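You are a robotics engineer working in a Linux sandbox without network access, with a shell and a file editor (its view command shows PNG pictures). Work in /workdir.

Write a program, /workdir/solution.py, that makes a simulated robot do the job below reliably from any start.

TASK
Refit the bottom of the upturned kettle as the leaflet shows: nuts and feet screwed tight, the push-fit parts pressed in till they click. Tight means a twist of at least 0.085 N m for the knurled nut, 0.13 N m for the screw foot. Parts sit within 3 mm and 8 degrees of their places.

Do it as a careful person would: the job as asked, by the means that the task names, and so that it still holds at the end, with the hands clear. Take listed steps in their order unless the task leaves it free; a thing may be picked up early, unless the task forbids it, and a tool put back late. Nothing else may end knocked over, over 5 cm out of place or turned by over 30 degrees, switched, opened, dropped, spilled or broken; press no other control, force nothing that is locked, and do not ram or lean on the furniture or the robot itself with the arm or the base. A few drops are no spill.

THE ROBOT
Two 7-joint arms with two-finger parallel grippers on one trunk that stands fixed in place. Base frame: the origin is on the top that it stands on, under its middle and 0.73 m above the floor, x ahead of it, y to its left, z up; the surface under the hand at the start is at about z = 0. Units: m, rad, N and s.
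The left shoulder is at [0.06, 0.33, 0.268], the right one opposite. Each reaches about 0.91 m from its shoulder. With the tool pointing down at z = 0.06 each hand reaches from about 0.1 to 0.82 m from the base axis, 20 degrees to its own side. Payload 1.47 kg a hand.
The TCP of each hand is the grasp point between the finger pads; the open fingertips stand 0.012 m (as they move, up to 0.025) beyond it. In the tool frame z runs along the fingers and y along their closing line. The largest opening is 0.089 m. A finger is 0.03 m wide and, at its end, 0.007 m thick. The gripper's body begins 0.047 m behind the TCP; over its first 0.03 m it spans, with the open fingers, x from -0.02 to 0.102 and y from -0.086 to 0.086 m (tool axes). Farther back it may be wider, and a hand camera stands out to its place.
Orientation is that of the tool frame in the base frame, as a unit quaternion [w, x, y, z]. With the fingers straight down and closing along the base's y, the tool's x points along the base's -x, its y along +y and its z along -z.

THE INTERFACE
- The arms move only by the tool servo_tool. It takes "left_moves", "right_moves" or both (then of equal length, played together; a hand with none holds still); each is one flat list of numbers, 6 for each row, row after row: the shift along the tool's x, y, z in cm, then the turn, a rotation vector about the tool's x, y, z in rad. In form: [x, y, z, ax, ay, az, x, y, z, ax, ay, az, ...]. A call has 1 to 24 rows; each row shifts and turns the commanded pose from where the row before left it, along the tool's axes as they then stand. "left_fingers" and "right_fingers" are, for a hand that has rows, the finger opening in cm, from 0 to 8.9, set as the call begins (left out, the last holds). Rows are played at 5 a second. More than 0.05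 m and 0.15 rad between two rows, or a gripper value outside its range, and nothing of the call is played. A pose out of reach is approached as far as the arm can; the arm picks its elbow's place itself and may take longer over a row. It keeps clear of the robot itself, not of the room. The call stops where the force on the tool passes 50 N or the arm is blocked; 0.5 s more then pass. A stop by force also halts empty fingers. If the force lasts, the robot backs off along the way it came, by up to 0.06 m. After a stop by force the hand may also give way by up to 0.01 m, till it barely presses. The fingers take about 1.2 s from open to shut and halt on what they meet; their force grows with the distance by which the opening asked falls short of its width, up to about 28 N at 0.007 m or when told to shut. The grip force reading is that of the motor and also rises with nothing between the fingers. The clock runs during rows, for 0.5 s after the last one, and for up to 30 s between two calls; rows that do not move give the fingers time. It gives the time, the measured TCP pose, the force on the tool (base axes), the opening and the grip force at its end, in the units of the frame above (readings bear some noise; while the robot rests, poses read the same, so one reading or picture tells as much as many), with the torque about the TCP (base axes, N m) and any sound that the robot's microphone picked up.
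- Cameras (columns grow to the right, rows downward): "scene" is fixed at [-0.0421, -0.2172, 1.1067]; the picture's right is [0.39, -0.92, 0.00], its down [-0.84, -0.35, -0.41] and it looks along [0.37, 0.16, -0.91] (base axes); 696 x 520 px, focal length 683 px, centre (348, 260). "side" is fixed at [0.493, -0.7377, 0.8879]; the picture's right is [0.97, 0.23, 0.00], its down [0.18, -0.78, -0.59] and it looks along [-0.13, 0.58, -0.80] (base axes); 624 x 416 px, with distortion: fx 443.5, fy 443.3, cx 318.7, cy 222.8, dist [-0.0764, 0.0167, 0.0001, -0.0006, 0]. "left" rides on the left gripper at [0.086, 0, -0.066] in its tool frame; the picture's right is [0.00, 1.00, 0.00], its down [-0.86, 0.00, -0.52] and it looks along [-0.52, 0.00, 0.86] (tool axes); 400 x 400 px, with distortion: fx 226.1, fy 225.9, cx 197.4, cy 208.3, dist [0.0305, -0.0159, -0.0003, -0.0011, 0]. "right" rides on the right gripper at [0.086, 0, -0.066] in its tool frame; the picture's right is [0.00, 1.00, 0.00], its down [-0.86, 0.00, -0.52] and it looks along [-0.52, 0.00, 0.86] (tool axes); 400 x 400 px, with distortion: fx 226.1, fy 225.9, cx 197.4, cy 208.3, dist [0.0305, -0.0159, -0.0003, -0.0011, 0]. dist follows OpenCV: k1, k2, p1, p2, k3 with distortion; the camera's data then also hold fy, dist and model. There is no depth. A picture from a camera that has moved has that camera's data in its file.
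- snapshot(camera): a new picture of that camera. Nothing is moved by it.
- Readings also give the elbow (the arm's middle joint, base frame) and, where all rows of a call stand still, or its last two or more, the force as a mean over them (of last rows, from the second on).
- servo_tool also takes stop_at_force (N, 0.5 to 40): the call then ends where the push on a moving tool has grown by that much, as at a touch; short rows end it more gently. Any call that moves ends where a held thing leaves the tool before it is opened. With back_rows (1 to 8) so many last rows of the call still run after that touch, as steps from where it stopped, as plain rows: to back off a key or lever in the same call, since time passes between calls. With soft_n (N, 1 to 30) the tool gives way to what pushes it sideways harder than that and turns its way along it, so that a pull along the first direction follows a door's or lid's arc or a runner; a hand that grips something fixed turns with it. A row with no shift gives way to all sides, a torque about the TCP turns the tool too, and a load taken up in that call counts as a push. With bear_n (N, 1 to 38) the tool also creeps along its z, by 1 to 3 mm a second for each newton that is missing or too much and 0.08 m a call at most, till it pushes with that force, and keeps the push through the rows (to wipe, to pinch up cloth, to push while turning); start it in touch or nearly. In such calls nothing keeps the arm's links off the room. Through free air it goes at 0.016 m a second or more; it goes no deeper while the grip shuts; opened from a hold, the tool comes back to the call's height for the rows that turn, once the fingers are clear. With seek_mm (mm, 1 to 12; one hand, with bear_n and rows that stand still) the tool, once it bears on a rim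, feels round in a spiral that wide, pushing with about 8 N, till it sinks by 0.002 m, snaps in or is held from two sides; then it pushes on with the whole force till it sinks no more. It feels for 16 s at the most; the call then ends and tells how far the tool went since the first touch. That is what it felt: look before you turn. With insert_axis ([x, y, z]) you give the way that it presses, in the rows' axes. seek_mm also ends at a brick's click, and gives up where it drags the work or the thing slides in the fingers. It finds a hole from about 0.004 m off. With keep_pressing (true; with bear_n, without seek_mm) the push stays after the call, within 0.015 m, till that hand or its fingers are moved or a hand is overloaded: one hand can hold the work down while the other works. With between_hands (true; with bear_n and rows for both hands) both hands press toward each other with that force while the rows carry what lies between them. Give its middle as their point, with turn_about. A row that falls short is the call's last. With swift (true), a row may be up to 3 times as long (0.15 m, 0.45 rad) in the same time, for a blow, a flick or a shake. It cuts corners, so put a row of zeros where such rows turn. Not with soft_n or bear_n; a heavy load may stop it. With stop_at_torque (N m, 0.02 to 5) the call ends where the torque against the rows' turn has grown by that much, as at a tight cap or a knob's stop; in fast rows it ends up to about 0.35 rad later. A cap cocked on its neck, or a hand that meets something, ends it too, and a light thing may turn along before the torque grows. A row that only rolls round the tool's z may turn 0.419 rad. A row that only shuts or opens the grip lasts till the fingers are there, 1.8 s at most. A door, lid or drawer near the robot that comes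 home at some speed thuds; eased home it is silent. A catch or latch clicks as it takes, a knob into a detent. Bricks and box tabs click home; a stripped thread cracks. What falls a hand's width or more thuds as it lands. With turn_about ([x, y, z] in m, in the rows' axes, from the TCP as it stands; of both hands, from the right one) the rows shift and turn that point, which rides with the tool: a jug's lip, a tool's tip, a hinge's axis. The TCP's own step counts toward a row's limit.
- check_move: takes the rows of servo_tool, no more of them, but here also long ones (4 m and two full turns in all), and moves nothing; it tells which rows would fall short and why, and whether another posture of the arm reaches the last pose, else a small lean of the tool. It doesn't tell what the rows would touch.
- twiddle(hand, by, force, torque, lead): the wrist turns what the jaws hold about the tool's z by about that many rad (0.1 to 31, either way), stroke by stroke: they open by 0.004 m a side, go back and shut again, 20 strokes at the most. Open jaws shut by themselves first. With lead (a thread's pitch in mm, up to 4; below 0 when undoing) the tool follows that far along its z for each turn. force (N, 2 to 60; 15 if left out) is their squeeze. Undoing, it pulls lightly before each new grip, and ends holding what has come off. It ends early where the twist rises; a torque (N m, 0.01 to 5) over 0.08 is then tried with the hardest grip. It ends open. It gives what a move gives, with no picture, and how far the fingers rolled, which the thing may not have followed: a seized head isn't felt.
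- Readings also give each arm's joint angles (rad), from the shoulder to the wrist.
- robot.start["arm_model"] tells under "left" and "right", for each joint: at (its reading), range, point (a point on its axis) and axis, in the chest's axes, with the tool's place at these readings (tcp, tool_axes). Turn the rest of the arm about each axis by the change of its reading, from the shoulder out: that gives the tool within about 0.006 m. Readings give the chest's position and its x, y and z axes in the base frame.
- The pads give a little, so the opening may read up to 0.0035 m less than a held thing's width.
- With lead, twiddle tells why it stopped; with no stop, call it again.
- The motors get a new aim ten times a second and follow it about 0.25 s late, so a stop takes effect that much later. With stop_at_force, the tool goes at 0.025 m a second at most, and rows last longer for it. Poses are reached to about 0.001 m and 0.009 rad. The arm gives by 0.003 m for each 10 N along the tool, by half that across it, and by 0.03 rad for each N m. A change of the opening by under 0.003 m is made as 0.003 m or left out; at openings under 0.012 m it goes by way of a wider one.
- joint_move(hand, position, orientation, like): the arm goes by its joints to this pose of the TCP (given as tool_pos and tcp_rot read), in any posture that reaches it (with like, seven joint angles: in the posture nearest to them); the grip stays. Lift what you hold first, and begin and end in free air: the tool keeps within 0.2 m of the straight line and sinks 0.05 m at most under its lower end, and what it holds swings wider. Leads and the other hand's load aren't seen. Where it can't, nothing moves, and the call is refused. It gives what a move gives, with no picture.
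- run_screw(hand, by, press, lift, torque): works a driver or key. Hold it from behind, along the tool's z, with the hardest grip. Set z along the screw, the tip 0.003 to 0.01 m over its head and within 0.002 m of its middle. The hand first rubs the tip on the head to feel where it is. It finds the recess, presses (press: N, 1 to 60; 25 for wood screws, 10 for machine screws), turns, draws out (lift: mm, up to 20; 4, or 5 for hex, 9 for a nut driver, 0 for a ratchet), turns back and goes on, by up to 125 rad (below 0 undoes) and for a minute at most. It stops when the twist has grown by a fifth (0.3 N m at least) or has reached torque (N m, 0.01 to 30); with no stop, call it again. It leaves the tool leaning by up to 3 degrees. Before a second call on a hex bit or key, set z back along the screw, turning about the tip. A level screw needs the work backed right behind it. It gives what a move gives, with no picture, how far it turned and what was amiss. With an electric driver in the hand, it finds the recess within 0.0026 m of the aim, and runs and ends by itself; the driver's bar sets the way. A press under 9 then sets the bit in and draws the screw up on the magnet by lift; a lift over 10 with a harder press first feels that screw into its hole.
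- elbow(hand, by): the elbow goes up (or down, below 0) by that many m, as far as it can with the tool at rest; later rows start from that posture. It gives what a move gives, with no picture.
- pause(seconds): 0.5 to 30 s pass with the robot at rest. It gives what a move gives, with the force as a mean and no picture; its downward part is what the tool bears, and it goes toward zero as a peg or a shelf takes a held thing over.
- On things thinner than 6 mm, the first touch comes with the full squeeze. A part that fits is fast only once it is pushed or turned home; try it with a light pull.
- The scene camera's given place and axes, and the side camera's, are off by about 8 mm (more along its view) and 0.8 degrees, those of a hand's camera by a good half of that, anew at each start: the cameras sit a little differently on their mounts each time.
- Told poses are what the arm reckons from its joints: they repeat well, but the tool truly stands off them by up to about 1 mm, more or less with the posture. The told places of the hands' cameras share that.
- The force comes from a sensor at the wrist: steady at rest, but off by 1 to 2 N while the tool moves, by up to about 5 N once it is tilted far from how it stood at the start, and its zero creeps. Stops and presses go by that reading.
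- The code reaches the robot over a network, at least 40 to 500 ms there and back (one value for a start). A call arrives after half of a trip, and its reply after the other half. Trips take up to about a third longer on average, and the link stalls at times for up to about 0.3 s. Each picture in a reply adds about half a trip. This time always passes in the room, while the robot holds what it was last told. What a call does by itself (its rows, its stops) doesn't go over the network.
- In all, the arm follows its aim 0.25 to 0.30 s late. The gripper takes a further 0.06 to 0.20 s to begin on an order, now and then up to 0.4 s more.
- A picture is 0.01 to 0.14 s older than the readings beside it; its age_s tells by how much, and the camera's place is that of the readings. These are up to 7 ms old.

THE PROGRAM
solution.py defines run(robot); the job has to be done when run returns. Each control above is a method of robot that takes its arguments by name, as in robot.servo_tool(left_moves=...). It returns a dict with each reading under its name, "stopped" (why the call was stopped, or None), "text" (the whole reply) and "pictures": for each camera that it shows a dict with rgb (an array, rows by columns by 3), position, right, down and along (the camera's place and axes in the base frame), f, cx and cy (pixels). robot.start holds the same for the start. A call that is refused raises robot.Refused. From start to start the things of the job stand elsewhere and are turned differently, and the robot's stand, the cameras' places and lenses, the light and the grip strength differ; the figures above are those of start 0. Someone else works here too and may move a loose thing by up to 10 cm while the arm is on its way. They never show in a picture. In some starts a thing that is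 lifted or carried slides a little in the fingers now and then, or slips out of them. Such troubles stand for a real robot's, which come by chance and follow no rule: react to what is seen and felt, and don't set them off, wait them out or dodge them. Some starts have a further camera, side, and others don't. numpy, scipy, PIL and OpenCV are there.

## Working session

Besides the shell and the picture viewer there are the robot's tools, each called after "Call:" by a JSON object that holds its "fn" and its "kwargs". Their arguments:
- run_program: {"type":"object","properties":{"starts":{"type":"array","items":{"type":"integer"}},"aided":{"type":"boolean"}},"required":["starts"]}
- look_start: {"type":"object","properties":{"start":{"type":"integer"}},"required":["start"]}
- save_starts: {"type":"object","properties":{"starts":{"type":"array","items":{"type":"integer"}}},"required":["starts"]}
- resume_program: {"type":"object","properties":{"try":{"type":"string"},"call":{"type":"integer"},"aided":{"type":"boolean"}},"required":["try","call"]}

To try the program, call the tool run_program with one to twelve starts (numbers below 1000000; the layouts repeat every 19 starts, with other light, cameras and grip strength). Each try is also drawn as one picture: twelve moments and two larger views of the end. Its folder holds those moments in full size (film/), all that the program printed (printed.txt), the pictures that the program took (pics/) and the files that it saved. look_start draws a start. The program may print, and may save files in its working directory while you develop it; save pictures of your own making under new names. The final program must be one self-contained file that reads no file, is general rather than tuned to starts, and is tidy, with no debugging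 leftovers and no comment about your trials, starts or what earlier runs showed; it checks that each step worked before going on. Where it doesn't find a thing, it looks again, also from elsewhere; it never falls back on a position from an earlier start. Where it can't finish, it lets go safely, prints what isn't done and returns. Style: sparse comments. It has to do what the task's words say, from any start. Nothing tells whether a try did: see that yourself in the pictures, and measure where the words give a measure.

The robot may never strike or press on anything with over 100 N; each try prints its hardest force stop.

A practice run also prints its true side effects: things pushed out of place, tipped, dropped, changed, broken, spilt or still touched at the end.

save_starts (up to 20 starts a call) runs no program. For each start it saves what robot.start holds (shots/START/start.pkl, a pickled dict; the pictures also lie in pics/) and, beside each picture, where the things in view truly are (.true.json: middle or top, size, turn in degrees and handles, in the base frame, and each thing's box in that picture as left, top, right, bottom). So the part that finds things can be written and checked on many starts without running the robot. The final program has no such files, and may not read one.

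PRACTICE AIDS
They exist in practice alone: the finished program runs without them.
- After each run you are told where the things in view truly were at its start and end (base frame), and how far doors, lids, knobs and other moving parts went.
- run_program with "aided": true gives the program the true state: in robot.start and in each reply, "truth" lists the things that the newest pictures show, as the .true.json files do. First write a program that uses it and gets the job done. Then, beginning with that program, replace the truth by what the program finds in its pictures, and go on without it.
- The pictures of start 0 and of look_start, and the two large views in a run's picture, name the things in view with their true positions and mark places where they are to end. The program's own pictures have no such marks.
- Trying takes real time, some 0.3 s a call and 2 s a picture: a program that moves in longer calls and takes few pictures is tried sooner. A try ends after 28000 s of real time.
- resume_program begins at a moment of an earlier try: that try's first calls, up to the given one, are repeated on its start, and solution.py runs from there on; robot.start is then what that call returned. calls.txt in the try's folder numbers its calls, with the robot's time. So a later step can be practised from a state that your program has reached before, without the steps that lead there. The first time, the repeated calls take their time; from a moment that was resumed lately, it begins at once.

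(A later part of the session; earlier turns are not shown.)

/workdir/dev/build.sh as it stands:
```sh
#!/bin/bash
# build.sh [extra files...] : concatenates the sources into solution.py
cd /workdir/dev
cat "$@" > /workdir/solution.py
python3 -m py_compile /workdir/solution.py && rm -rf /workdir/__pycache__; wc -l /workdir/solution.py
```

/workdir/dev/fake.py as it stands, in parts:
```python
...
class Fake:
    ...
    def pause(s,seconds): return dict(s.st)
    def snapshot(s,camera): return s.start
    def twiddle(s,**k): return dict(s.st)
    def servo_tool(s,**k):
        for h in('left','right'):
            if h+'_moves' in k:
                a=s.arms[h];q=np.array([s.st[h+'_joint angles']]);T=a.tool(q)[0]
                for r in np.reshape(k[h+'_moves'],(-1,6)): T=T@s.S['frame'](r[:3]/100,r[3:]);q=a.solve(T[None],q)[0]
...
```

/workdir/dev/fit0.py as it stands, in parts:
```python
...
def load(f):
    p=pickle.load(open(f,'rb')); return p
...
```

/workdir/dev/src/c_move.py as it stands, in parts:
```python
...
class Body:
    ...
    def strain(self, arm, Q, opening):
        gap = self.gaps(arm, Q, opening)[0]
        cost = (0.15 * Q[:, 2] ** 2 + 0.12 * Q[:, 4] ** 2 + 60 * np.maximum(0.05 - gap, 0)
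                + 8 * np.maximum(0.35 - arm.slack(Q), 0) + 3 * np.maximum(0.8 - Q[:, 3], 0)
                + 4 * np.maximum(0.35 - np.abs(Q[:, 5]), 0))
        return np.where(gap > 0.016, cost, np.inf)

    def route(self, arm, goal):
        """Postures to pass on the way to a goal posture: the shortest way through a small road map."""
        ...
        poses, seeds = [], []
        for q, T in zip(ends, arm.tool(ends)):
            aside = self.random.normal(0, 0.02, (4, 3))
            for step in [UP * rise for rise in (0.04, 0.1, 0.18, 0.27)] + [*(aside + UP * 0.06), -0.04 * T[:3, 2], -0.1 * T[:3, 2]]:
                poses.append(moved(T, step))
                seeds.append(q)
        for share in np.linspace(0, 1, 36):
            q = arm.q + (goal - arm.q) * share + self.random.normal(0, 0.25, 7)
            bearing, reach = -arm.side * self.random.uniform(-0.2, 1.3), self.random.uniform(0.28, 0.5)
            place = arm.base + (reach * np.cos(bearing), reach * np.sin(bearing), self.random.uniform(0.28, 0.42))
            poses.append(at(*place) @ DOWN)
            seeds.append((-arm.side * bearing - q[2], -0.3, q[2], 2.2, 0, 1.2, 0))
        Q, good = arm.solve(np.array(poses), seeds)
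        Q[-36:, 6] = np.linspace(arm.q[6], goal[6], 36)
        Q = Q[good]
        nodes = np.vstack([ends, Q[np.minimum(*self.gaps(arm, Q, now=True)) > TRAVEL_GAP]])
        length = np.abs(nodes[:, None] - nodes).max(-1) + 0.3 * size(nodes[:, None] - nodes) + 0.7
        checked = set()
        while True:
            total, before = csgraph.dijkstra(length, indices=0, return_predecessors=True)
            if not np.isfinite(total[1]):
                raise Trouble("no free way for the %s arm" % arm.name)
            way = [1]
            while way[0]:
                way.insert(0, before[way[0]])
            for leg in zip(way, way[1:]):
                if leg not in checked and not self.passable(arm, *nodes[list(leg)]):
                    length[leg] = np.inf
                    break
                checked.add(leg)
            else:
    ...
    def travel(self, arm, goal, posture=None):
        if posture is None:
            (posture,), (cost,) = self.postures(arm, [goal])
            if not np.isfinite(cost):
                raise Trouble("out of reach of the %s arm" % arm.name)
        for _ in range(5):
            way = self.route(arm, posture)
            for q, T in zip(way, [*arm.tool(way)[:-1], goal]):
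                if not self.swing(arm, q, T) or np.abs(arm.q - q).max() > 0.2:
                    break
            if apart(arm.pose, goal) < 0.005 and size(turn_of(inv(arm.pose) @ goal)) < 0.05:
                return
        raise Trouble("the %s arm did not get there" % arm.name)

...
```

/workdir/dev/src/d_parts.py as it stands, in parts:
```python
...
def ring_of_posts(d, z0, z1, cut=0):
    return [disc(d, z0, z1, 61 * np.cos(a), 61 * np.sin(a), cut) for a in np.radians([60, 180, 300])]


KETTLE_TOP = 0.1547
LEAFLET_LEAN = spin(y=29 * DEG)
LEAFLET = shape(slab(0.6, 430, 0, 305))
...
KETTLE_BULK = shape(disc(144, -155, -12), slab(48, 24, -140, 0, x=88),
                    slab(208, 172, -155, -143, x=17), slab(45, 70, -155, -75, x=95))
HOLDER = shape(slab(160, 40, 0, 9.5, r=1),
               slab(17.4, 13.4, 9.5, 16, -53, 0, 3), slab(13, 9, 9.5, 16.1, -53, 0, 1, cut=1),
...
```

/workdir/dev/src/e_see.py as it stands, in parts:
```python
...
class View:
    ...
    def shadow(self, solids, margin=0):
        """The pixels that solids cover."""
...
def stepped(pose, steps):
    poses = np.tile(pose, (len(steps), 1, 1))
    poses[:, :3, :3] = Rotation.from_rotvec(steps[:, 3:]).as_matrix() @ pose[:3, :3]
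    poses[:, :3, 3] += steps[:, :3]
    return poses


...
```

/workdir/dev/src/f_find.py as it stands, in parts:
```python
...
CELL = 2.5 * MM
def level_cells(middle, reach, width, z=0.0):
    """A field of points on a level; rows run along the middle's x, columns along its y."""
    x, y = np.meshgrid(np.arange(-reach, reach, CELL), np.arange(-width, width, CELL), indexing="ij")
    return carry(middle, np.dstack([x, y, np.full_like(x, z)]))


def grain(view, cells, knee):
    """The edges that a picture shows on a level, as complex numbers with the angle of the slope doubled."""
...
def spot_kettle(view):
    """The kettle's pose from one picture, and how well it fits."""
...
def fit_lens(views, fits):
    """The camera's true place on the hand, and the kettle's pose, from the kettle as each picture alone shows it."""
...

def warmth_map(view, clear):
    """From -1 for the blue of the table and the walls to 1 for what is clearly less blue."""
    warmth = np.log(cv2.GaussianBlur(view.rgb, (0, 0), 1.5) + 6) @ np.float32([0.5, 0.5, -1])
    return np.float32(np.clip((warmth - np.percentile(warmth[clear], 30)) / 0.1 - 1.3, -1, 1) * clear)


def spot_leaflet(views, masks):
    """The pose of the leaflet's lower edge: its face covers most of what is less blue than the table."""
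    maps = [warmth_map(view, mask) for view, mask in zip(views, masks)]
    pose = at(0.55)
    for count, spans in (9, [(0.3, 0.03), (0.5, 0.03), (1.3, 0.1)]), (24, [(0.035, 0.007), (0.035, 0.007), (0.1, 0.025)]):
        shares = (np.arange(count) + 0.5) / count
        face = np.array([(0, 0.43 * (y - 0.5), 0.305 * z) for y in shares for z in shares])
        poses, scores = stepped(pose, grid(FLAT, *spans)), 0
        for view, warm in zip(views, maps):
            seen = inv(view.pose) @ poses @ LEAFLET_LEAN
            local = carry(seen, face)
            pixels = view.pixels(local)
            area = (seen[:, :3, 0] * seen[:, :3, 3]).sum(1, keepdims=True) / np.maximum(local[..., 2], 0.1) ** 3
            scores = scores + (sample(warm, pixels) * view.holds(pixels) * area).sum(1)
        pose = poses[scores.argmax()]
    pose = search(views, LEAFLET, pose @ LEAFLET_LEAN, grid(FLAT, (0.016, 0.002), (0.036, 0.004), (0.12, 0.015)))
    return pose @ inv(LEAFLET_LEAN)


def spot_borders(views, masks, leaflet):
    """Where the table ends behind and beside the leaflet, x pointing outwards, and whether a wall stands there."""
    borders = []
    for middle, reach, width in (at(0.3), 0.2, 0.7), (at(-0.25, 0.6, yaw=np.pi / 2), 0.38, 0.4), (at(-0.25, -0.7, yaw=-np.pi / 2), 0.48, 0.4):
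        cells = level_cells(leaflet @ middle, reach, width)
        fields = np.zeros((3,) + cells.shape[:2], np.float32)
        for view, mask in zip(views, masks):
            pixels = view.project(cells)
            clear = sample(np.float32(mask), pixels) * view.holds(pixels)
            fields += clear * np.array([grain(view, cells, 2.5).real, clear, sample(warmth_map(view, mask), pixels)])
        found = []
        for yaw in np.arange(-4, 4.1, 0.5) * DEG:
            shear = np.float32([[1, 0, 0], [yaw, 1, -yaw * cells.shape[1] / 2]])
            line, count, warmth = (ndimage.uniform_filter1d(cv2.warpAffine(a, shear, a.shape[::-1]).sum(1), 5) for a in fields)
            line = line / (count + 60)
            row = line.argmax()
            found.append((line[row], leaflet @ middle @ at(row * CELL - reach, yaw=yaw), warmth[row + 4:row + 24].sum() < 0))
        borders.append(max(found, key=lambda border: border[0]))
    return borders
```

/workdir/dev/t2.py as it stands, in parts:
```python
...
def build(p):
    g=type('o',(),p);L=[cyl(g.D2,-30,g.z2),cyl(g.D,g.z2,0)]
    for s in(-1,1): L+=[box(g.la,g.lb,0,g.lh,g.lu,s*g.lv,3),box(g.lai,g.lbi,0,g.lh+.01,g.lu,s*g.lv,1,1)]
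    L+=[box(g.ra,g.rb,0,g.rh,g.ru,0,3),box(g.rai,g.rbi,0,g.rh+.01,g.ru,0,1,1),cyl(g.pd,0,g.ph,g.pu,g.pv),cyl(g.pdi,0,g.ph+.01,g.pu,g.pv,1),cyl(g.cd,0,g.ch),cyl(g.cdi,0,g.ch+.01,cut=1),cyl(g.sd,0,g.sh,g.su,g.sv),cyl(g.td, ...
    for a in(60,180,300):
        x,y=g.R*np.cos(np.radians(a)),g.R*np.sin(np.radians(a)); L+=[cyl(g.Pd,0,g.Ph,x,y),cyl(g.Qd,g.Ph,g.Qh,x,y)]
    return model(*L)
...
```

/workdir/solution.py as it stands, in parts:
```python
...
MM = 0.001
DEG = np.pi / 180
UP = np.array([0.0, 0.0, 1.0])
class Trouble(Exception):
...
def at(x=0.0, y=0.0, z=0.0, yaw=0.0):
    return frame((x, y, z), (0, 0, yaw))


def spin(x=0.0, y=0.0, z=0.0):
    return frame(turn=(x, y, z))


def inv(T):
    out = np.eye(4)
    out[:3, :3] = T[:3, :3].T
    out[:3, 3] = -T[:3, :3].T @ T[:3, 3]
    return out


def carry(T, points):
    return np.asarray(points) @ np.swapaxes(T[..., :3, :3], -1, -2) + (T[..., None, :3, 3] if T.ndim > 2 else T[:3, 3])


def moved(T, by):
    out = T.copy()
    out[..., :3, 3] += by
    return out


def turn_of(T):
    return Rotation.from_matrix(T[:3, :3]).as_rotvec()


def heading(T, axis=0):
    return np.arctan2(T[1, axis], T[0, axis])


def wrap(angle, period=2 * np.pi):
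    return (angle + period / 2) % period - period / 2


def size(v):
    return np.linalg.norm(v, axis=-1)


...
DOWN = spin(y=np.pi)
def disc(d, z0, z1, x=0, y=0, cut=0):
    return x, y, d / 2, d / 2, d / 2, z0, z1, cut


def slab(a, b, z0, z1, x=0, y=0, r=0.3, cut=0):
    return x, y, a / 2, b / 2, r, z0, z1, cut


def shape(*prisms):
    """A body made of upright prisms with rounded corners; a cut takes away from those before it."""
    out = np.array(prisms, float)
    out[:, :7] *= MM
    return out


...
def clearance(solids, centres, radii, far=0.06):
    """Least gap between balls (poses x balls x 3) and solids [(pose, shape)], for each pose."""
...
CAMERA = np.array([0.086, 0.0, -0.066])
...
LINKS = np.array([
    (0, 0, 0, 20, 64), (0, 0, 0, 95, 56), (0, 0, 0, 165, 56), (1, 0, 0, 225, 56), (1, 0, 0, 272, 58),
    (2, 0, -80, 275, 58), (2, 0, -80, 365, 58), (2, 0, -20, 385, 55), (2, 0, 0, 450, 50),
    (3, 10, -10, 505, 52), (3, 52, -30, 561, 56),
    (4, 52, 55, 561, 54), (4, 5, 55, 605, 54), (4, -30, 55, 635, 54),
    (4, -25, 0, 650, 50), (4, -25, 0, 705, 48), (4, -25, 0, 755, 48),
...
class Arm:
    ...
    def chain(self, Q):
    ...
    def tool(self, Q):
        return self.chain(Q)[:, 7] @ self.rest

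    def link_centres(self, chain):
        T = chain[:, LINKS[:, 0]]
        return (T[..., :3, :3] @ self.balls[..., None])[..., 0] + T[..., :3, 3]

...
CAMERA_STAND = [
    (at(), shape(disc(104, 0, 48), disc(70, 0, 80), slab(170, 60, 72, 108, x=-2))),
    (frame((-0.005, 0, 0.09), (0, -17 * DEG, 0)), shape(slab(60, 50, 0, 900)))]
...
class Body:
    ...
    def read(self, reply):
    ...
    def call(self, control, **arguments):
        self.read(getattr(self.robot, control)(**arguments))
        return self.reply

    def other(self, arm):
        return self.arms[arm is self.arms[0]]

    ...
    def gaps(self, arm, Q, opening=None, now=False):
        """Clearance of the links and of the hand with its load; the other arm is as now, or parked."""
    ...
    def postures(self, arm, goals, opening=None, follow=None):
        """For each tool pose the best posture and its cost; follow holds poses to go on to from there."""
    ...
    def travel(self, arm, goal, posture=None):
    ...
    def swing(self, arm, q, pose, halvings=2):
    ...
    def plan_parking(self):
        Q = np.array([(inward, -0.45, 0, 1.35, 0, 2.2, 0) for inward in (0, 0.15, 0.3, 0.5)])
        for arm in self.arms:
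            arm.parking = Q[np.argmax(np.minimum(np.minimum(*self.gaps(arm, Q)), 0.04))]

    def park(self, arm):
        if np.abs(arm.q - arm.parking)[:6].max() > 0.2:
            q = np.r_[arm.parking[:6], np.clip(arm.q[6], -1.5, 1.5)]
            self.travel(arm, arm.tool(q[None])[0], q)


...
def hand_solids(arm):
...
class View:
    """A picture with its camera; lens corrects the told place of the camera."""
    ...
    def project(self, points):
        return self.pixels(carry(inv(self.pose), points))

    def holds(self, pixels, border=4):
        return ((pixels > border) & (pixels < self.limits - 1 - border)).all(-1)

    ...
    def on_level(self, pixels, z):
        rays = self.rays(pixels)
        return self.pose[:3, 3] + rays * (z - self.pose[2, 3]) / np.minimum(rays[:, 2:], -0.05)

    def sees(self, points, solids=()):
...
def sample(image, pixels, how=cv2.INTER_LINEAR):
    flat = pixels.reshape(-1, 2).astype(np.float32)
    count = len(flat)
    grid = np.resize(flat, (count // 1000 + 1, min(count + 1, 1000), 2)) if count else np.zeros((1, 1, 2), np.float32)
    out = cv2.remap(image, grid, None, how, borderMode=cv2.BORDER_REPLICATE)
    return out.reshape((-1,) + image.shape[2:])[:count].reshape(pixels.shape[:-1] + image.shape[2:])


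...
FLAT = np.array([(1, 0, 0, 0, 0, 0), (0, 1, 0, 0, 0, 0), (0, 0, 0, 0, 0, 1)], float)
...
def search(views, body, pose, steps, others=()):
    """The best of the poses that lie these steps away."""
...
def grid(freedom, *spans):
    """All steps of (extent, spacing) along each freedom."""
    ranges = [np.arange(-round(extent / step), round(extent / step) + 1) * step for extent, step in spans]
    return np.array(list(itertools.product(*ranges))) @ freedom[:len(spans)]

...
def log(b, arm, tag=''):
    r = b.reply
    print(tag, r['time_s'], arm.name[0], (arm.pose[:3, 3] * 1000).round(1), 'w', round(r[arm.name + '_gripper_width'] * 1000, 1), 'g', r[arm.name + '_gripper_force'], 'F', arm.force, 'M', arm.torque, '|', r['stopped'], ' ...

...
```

```bash
cd /workdir && python3 - <<'E'
p='/workdir/dev/src/f_find.py'; s=open(p).read()
s=s[:s.index('def warmth_map')]+'''def spot_leaflet(views, masks):
    """The pose of the leaflet's lower edge: its face covers most of what is less blue than the table."""
    maps = []
    for view, clear in zip(views, masks):
        warmth = np.log(cv2.GaussianBlur(view.rgb, (0, 0), 1.5) + 6) @ np.float32([0.5, 0.5, -1])
        maps.append(np.float32(np.clip((warmth - np.percentile(warmth[clear], 30)) / 0.1 - 1.3, -1, 1) * clear))
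    pose = at(0.55)
    for count, spans in (9, [(0.3, 0.03), (0.5, 0.03), (1.3, 0.1)]), (24, [(0.035, 0.007), (0.035, 0.007), (0.1, 0.025)]):
        shares = (np.arange(count) + 0.5) / count
        face = np.array([(0, 0.43 * (y - 0.5), 0.305 * z) for y in shares for z in shares])
        poses, scores = stepped(pose, grid(FLAT, *spans)), 0
        for view, warm in zip(views, maps):
            seen = inv(view.pose) @ poses @ LEAFLET_LEAN
            local = carry(seen, face)
            pixels = view.pixels(local)
            area = (seen[:, :3, 0] * seen[:, :3, 3]).sum(1, keepdims=True) / np.maximum(local[..., 2], 0.1) ** 3
            scores = scores + (sample(warm, pixels) * view.holds(pixels) * area).sum(1)
        pose = poses[scores.argmax()]
    pose = search(views, LEAFLET, pose @ LEAFLET_LEAN, grid(FLAT, (0.015, 0.003), (0.036, 0.004), (0.12, 0.015)))
    return pose @ inv(LEAFLET_LEAN)


def spot_walls(views, masks, leaflet):
    """The feet of the walls behind and beside the leaflet, x pointing into them."""
    walls = []
    for middle, width in (at(0.3), 0.7), (at(-0.25, 0.4, yaw=np.pi / 2), 0.4), (at(-0.25, -0.4, yaw=-np.pi / 2), 0.4):
        cells = level_cells(leaflet @ middle, 0.16, width)
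        fields = np.zeros((2,) + cells.shape[:2], np.float32)
        for view, mask in zip(views, masks):
            pixels = view.project(cells)
            clear = sample(np.float32(mask), pixels) * view.holds(pixels)
            fields += [clear * grain(view, cells, 2.5).real, clear]
        found = []
        for yaw in np.arange(-4, 4.1, 0.5) * DEG:
            shear = np.float32([[1, 0, 0], [yaw, 1, -yaw * cells.shape[1] / 2]])
            line, count = (ndimage.uniform_filter1d(cv2.warpAffine(a, shear, a.shape[::-1]).sum(1), 5) for a in fields)
            line = line / (count + 60)
            row = np.argmax(line > 0.8 * line.max())
            found.append((line.max(), leaflet @ middle @ at(row * CELL - 0.16, yaw=yaw)))
        walls.append(max(found, key=lambda wall: wall[0]))
    print("WALLS", [(round(float(s), 2), w[:2, 3].round(3), round(heading(w) / DEG, 1)) for s, w in walls])  # DEV
    return [pose for strength, pose in walls if strength > 0.3]
'''
open(p,'w').write(s)
E
cat > dev/src/h_scene.py <<'E'


# ---------------------------------------------------------------- knowing the workplace

EYE_AXIS = np.array([-0.5176, 0.0, 0.8556])
ROUND = np.arange(24) * 15 * DEG
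LOW_THINGS = (at(), shape(slab(4000, 4000, -100, 34)))


def eye_pose(target, distance, yaw, tilt):
    """The tool pose from which the hand's camera looks at a target; at a tilt of 31 degrees it looks straight down."""
    T = at(*target, yaw) @ spin(y=tilt) @ DOWN
    return moved(T, -T[:3, :3] @ (EYE_AXIS * distance + CAMERA))


class Scene(Body):
    """What is known of the room, the kettle and the parts, and the looking that keeps it up to date."""

    def __init__(self, robot):
        super().__init__(robot)
        self.kettle = None
        self.leaflet = None
        self.walls = []
        self.loose = []
        self.fitted = {}
        x, y = np.mgrid[-0.04:0.8:0.02, -0.6:0.6:0.02]
        self.cells = np.c_[x.ravel(), y.ravel(), 0 * x.ravel()]
        self.seen = np.zeros(len(self.cells), bool)

    def solids(self):
        return self.room + [(self.kettle, KETTLE_HULL), LOW_THINGS]

    def arm_solids(self):
        out = []
        for arm in self.arms:
            centres = arm.link_centres(arm.chain(arm.q[None]))[0] / MM
            out.append((at(), shape(*[disc(2 * r, z - r, z + r, x, y) for (x, y, z), r in zip(centres, LINKS[:, 4])], disc(150, 0, 20, *arm.base[:2] / MM))))
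        return out

    def view(self, arm, picture):
        view = View(picture, arm.lens, hand_solids(arm))
        view.arm, view.tool = arm, arm.pose
        view.robot = self.arm_solids() + [(self.other(arm).pose, shape(slab(150, 180, -160, 25, 35)))]
        arm.last_view = view
        return view

    def look(self, arm):
        self.call("pause", seconds=0.5)
        reply = self.robot.snapshot(camera=arm.name)
        keep(self, arm, reply)  # DEV
        return self.view(arm, reply["pictures"][arm.name])

    def go(self, arm, goal, posture=None):
        self.park(self.other(arm))
        self.travel(arm, goal, posture)

    def map_room(self, views, margin):
        masks = [~view.shadow(view.screens + view.robot + [(self.kettle, KETTLE_BULK)], int(4 + margin / MM)) for view in views]
        self.leaflet = spot_leaflet(views, masks)
        face = self.leaflet @ LEAFLET_LEAN
        self.walls = spot_walls(views, [mask & ~view.shadow([(face, LEAFLET)], 6) for view, mask in zip(views, masks)], self.leaflet)
        extra = margin / MM
        self.room = CAMERA_STAND + [
            (face, shape(slab(60, 436 + 2 * extra, 0, 308 + extra, 27 - extra))), (self.leaflet, shape(slab(140, 436, 0, 130, 140))),
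            *[(wall, shape(slab(1000, 4000, 0, 2000, 485 - extra))) for wall in self.walls]]
        self.plan_parking()

    def get_bearings(self):
        """Finds the kettle and the room from where the hands stand, then learns where the cameras sit."""
        views = [self.view(arm, self.robot.start["pictures"][arm.name]) for arm in self.arms]
        for arm in self.arms:
            q = np.r_[arm.q[:6], wrap(arm.q[6] + 80 * DEG)]
            q[6] = np.clip(q[6], arm.low[6] + 0.1, arm.high[6] - 0.1)
            self.swing(arm, q, arm.pose @ inv(arm.tool(arm.q[None])[0]) @ arm.tool(q[None])[0])
            views.append(self.look(arm))
        fits = []
        for view in views[1], views[0], views[3], views[2]:
            fits.append(spot_kettle(view))
            if fits[-1][1] > 0.6:
                break
        pose, agree = max(fits, key=lambda fit: fit[1])
        if agree < 0.3:
            raise Trouble("the kettle is not to be seen")
        self.kettle = at(*pose[:2, 3], KETTLE_TOP, heading(pose))
        self.map_room(views, 0.018)
        for arm in self.arms:
            views += self.calibrate(arm)
        for view in views:
            view.pose = view.told @ view.arm.lens
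        self.map_room(views, 0.0)
        return views

    def calibrate(self, arm):
        views, fits, yaws = [], [], []
        for distance, tilt in [(0.19, 0), (0.17, 31), (0.19, 0), (0.24, 15), (0.18, 20), (0.2, 0), (0.2, 31), (0.22, 10)]:
            goals = [eye_pose(self.kettle[:3, 3], distance, yaw, tilt * DEG) for yaw in ROUND[::2]]
            Q, costs = self.postures(arm, goals)
            for yaw in yaws:
                costs += 2 * np.maximum(np.cos(ROUND[::2] - yaw) + 0.3, 0) ** 2
            costs[self.gaps(arm, Q)[1] < 0.018] = np.inf
            best = costs.argmin()
            if not np.isfinite(costs[best]):
                continue
            self.go(arm, goals[best], Q[best])
            view = self.look(arm)
            fit, agree = spot_kettle(view)
            print("CAL", arm.name, round(ROUND[::2][best] / DEG), (fit[:3, 3] / MM).round(1), round(heading(fit) / DEG, 1), round(agree, 2))  # DEV
            if agree > 0.45:
                views.append(view)
                fits.append(fit)
                yaws.append(ROUND[::2][best])
            if len(views) >= 4:
                kettle, agree, lens = fit_lens(views, fits)
                print("LENS", arm.name, (lens[:3, 3] / MM).round(2), (turn_of(lens) / DEG).round(2), (kettle[:3, 3] / MM).round(2), round(heading(kettle) / DEG, 2), round(agree, 2))  # DEV
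                if agree > 0.5:
                    self.kettle, arm.lens = kettle, lens
                    return views
        raise Trouble("the %s camera does not show the kettle well" % arm.name)

    def table_mask(self, view):
        """The pixels in which nothing hides the table."""
        hidden = view.shadow(view.screens + view.robot, 5) | view.shadow(self.room[:2] + [(self.kettle, KETTLE_HULL), (self.leaflet @ LEAFLET_LEAN, LEAFLET)], 3)
        rows, columns = np.indices(hidden.shape)
        points = view.on_level(np.dstack([columns, rows]), 0).reshape(hidden.shape + (3,))
        for wall in self.walls:
            hidden |= carry(inv(wall), points)[..., 0] > -0.004
        return ~hidden & (size(points - view.pose[:3, 3]) < 0.62)

    def well_seen(self, view, points):
        way = view.pose[:3, 3] - points
        return view.holds(view.project(points), 14) & (size(way) < 0.43) & (way[:, 2] > 0.66 * size(way))

    def scan(self, view):
        clear = cv2.erode(np.float32(self.table_mask(view)), np.ones((7, 7)))
        self.seen |= self.well_seen(view, self.cells) & (sample(clear, view.project(self.cells)) > 0.5)

    def survey(self, enough, distance=0.3):
        """Looks at the table piece by piece, the largest unseen piece first."""
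        solids = self.room + [(self.kettle, KETTLE_BULK)]
        wanted = np.minimum(*[size(self.cells - arm.base) for arm in self.arms]) < 0.72
        wanted &= clearance(solids, (self.cells + 0.005 * UP)[:, None], 0.0) > 0.008
        wanted &= np.minimum(*[size(self.cells - arm.base) for arm in self.arms]) > 0.085
        plans = []
        for arm in self.arms:
            targets = self.cells[wanted][self.random.choice(wanted.sum(), 110)]
            goals = [eye_pose(target, distance, self.random.uniform(0, 2 * np.pi), self.random.choice([10, 31]) * DEG) for target in targets]
            Q, costs = self.postures(arm, goals)
            costs[self.gaps(arm, Q)[1] < 0.025] = np.inf
            for goal, q, cost in zip(goals, Q, costs):
                if cost < 3:
                    view = copy.copy(arm.last_view)
                    view.pose = goal @ inv(view.tool) @ view.pose
                    view.screens = [(goal, view.screens[0][1])]
                    shown = wanted & self.well_seen(view, self.cells)
                    shown[shown] = view.sees(self.cells[shown] + 0.003 * UP, self.room[:3] + [(self.kettle, KETTLE_HULL)])
                    plans.append((arm, goal, q, cost, shown))
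        last = None
        while plans and not enough():
            gains = [(shown & ~self.seen).sum() * (1 if arm is last else 0.6) / (1 + 0.3 * cost) for arm, _, _, cost, shown in plans]
            last, goal, q, _, shown = plans.pop(int(np.argmax(gains)))
            print("SURVEY", last.name, (shown & ~self.seen).sum(), "left", (wanted & ~self.seen).sum(), len(plans))  # DEV
            if (shown & ~self.seen).sum() < 3:
                break
            self.go(last, goal, q)
            self.scan(self.look(last))
E
python3 - <<'E'
p='/workdir/dev/src/d_parts.py'; s=open(p).read()
s=s.replace('''HOLDER = shape(''','''KETTLE_HULL = np.vstack([KETTLE_BULK, shape(disc(147, -12, 2), *ring_of_posts(10, 0, 44))])
HOLDER = shape(''')
open(p,'w').write(s)
E
cat > dev/x_keep.py <<'E'


import pickle, time
T0 = time.time()
def keep(b, arm, reply, tag=''):
    b.n = getattr(b, 'n', 0) + 1
    d = dict(reply['pictures'][arm.name]); d['state'] = {k: v for k, v in b.reply.items() if k not in ('pictures', 'text', 'truth')}
    d['truth'] = reply.get('truth'); d['hand'] = arm.name; d['lens'] = arm.lens
    pickle.dump(d, open('v%03d.pkl' % b.n, 'wb'))
    print('  [v%03d %s sim %.0f real %.0f cpu %.0f]' % (b.n, arm.name, b.reply['time_s'], time.time() - T0, time.process_time()))
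E
cat > dev/x13.py <<'E'
def run(robot):
    b = Scene(robot)
    for view in b.get_bearings(): b.scan(view)
    b.survey(lambda: False)
    pickle.dump(dict(kettle=b.kettle, leaflet=b.leaflet, walls=b.walls, room=b.room, lens={a.name: a.lens for a in b.arms}, start={k: v for k, v in robot.start.items()}), open('scene.pkl', 'wb'))
E
cat > dev/b.sh <<'E'
#!/bin/bash
cd /workdir/dev; ./build.sh src/*.py x_keep.py "$@"
E
dev/b.sh x13.py; cat > /tmp/t.py <<'E'
import sys;sys.path.insert(0,'/workdir/dev')
import fake,os,time
os.makedirs('/tmp/fake',exist_ok=True);os.chdir('/tmp/fake')
S={};exec(open('/workdir/solution.py').read(),S);f=fake.Fake(S,int(sys.argv[1]));f.st['stopped']=None
def cal(self,arm): 
    return []
S['Scene'].calibrate=cal
S['spot_walls']=lambda v,m,L:[L@S['at'](.22),L@S['at'](0,.33,0,1.5708)]
t=time.time();S['run'](f);print(f.n,time.time()-t)
E
python3 /tmp/t.py 0
```

```text
1012 /workdir/solution.py
  [v001 left sim 2 real 0 cpu 1]
  [v002 right sim 4 real 0 cpu 1]Traceback (most recent call last):
  File "/tmp/t.py", line 9, in <module>
    t=time.time();S['run'](f);print(f.n,time.time()-t)
                  ~~~~~~~~^^^
  File "<string>", line 1010, in run
  File "<string>", line 917, in get_bearings
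  File "<string>", line 891, in map_room
  File "<string>", line 796, in spot_leaflet
    return _quantile_unchecked(
        a, q, axis, out, overwrite_input, method, keepdims, weights)
    return _ureduce(a,
                    func=_quantile_ureduce_func,
    ...<5 lines>...
                    overwrite_input=overwrite_input,
                    method=method)
    r = func(a, **kwargs)
    result = _quantile(arr,
                       quantiles=q,
    ...<2 lines>...
                       out=out,
                       weights=wgt)
    slices_having_nans = np.isnan(arr[-1, ...])
                                  ~~~^^^^^^^^^
IndexError: index -1 is out of bounds for axis 0 with size 0
```

```bash
cd /workdir && python3 - <<'E'
p='/workdir/dev/fake.py'; s=open(p).read()
s=s.replace("    def snapshot(s,camera): return s.start\n",'''    def snapshot(s,camera):
        p=dict(s.start['pictures'][camera]);a=s.arms[camera];D=a.tool(np.array([s.st[camera+'_joint angles']]))[0]@np.linalg.inv(a.tool(np.array([s.start[camera+'_joint angles']]))[0])
        p['position']=D[:3,:3]@p['position']+D[:3,3]
        for k in('right','down','along'):p[k]=D[:3,:3]@p[k]
        return {'pictures':{camera:p}}
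''')
open(p,'w').write(s)
E
cat > /tmp/t.py <<'E'
import sys;sys.path.insert(0,'/workdir/dev')
import fake,os,time,pickle
os.makedirs('/tmp/fake',exist_ok=True);os.chdir('/tmp/fake')
S={};exec(open('/workdir/solution.py').read(),S);f=fake.Fake(S,int(sys.argv[1]));f.st['stopped']=None
def cal(self,arm): 
    return []
S['Scene'].calibrate=cal
S['spot_leaflet']=lambda v,m:pickle.load(open('/workdir/dev/leaf.pkl','rb'))[int(sys.argv[1])]
S['spot_walls']=lambda v,m,L:[L@S['at'](.22),L@S['at'](0,.33,0,1.5708)]
t=time.time();S['run'](f);print(f.n,time.time()-t)
E
python3 /tmp/t.py 0; python3 /tmp/t.py 8 | tail -12
```

```text
  [v001 left sim 2 real 0 cpu 1]
  [v002 right sim 4 real 0 cpu 1]
SURVEY right 390 left 1547 91
  [v003 right sim 8 real 3 cpu 4]
SURVEY right 277 left 1178 90
  [v004 right sim 12 real 3 cpu 4]
SURVEY right 259 left 917 89
  [v005 right sim 14 real 3 cpu 4]
SURVEY right 243 left 672 88
  [v006 right sim 18 real 4 cpu 4]
SURVEY right 138 left 436 87
  [v007 right sim 22 real 4 cpu 4]
SURVEY right 72 left 319 86
  [v003 left sim 8 real 3 cpu 4]
SURVEY left 392 left 1282 96
  [v004 left sim 10 real 3 cpu 4]
SURVEY left 283 left 932 95
  [v005 left sim 14 real 3 cpu 4]
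SURVEY left 216 left 679 94
  [v006 left sim 18 real 4 cpu 4]
SURVEY left 115 left 483 93
  [v007 left sim 22 real 4 cpu 4]
SURVEY left 102 left 384 92
  [v008 left sim 26 real 4 cpu 4]
SURVEY right 131 left 283 91Traceback (most recent call last):
  File "/tmp/t.py", line 10, in <module>
    t=time.time();S['run'](f);print(f.n,time.time()-t)
                  ~~~~~~~~^^^
  File "<string>", line 1011, in run
  File "<string>", line 996, in survey
  File "<string>", line 887, in go
  File "<string>", line 386, in travel
  File "<string>", line 357, in route
Trouble: no free way for the right arm
Traceback (most recent call last):
  File "/tmp/t.py", line 10, in <module>
    t=time.time();S['run'](f);print(f.n,time.time()-t)
                  ~~~~~~~~^^^
  File "<string>", line 1011, in run
  File "<string>", line 996, in survey
  File "<string>", line 887, in go
  File "<string>", line 386, in travel
  File "<string>", line 357, in route
Trouble: no free way for the right arm
```

```bash
cd /workdir && cat >> /tmp/t.py <<'E'
E
sed -i 's/^t=time.time();S\[.run.\](f)/r0=S["Body"].route\ndef route(s,arm,goal):\n    import numpy as np\n    try: return r0(s,arm,goal)\n    except S["Trouble"]:\n        E=np.array([arm.q,goal]);print("FAIL",E.round(2),arm.tool(E)[:,:3,3].round(3),s.gaps(arm,E,now=True),s.gaps(arm,E),s.other(arm).q.round(2),s.other(arm).parking);raise\nS["Body"].route=route\n&/' /tmp/t.py; python3 /tmp/t.py 0 2>&1 | grep -A4 FAIL;python3 /tmp/t.py 8 2>&1 | grep -A4 FAIL
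```

```text
FAIL [[-2.19 -0.69 -0.4   2.68 -0.03  1.61 -2.69]
 [ 0.04  0.3  -0.4   1.82  0.02  0.91  0.59]] [[-0.058 -0.43   0.199]
 [ 0.601 -0.528  0.2  ]] (array([0.05549635, 0.06      ]), array([0.06, 0.06])) (array([0.05549635, 0.06      ]), array([0.06, 0.06])) [ 0.   -0.45  0.    1.35  0.    2.2  -1.28] [ 0.   -0.45  0.    1.35  0.    2.2   0.  ]
Traceback (most recent call last):
  File "/tmp/t.py", line 17, in <module>
FAIL [[ 0.   -0.45  0.    1.35  0.    2.2  -1.07]
 [-1.42 -0.28 -0.4   2.4   0.2   1.45 -2.58]] [[ 0.286 -0.33   0.585]
 [ 0.051 -0.606  0.199]] (array([0.06, 0.06]), array([0.06, 0.06])) (array([0.06, 0.06]), array([0.06, 0.06])) [ 0.   -0.45  0.    1.35  0.    2.2  -1.5 ] [ 0.   -0.45  0.    1.35  0.    2.2   0.  ]
Traceback (most recent call last):
  File "/tmp/t.py", line 17, in <module>
```

```bash
cd /workdir && python3 - <<'E'
p='/workdir/dev/src/c_move.py'; s=open(p).read()
s=s.replace('''            bearing, reach = -arm.side * self.random.uniform(-0.2, 1.3), self.random.uniform(0.28, 0.5)
''','''            inward = self.random.uniform(-0.2, 1.3) if self.random.random() < 0.5 else q[0] + q[2]
            bearing, reach = -arm.side * inward, self.random.uniform(0.26, 0.5)
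''')
s=s.replace("seeds.append((-arm.side * bearing - q[2], -0.3, q[2], 2.2, 0, 1.2, 0))","seeds.append((inward - q[2], -0.3, q[2], 2.2, 0, 1.2, 0))")
s=s.replace('''                raise Trouble("no free way for the %s arm" % arm.name)
''','''                return nodes[:0]
''')
s=s.replace('''        for _ in range(5):
            way = self.route(arm, posture)
            for q, T in zip(way, [*arm.tool(way)[:-1], goal]):
''','''        for _ in range(6):
            way = self.route(arm, posture)
            for q, T in zip(way, [*arm.tool(way)[:-1], goal]):
''')
s=s.replace('''raise Trouble("the %s arm did not get there" % arm.name)''','''raise Trouble("no free way for the %s arm" % arm.name)''')
s=s.replace('''                + 4 * np.maximum(0.35 - np.abs(Q[:, 5]), 0))''','''                + 4 * np.maximum(0.35 - np.abs(Q[:, 5]), 0) + 1.5 * np.maximum(-0.7 - Q[:, 0] - Q[:, 2], 0))''')
open(p,'w').write(s)
p='/workdir/dev/src/h_scene.py'; s=open(p).read()
s=s.replace('''            self.go(last, goal, q)
            self.scan(self.look(last))
''','''            try:
                self.go(last, goal, q)
            except Trouble:
                continue
            self.scan(self.look(last))
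''')
s=s.replace("np.mgrid[-0.04:0.8:0.02, -0.6:0.6:0.02]","np.mgrid[0:0.8:0.02, -0.56:0.57:0.02]")
open(p,'w').write(s)
E
dev/b.sh x13.py; python3 /tmp/t.py 0 2>&1 | grep -v '\[v';python3 /tmp/t.py 8 2>&1 | grep -v '\[v'
```

```text
1016 /workdir/solution.py
SURVEY left 396 left 1379 81
SURVEY left 287 left 1002 80
SURVEY left 237 left 740 79
SURVEY left 204 left 516 78
SURVEY left 78 left 327 77
SURVEY left 56 left 255 76
SURVEY left 32 left 212 75
SURVEY right 66 left 184 74
SURVEY right 43 left 123 73
SURVEY right 20 left 80 72
SURVEY right 14 left 68 71
SURVEY right 13 left 51 70
SURVEY left 16 left 43 69
SURVEY left 16 left 42 68
SURVEY left 8 left 32 67
SURVEY right 7 left 32 66
SURVEY right 5 left 30 65
SURVEY right 5 left 27 64
SURVEY right 3 left 25 63
SURVEY right 3 left 25 62
SURVEY right 3 left 25 61
SURVEY right 3 left 24 60
SURVEY right 2 left 24 59
38 5.0800042152404785
SURVEY left 487 left 1584 92
SURVEY left 422 left 1125 91
SURVEY left 229 left 721 90
SURVEY left 211 left 505 89
SURVEY left 104 left 323 88
SURVEY left 80 left 220 87
SURVEY left 45 left 149 86
SURVEY left 30 left 111 85
SURVEY left 21 left 85 84
SURVEY right 40 left 63 83
SURVEY right 8 left 29 82
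SURVEY right 7 left 21 81
SURVEY left 9 left 18 80
SURVEY left 5 left 13 79
SURVEY left 5 left 10 78
SURVEY left 3 left 7 77
SURVEY left 2 left 6 76
30 5.9448018074035645
```

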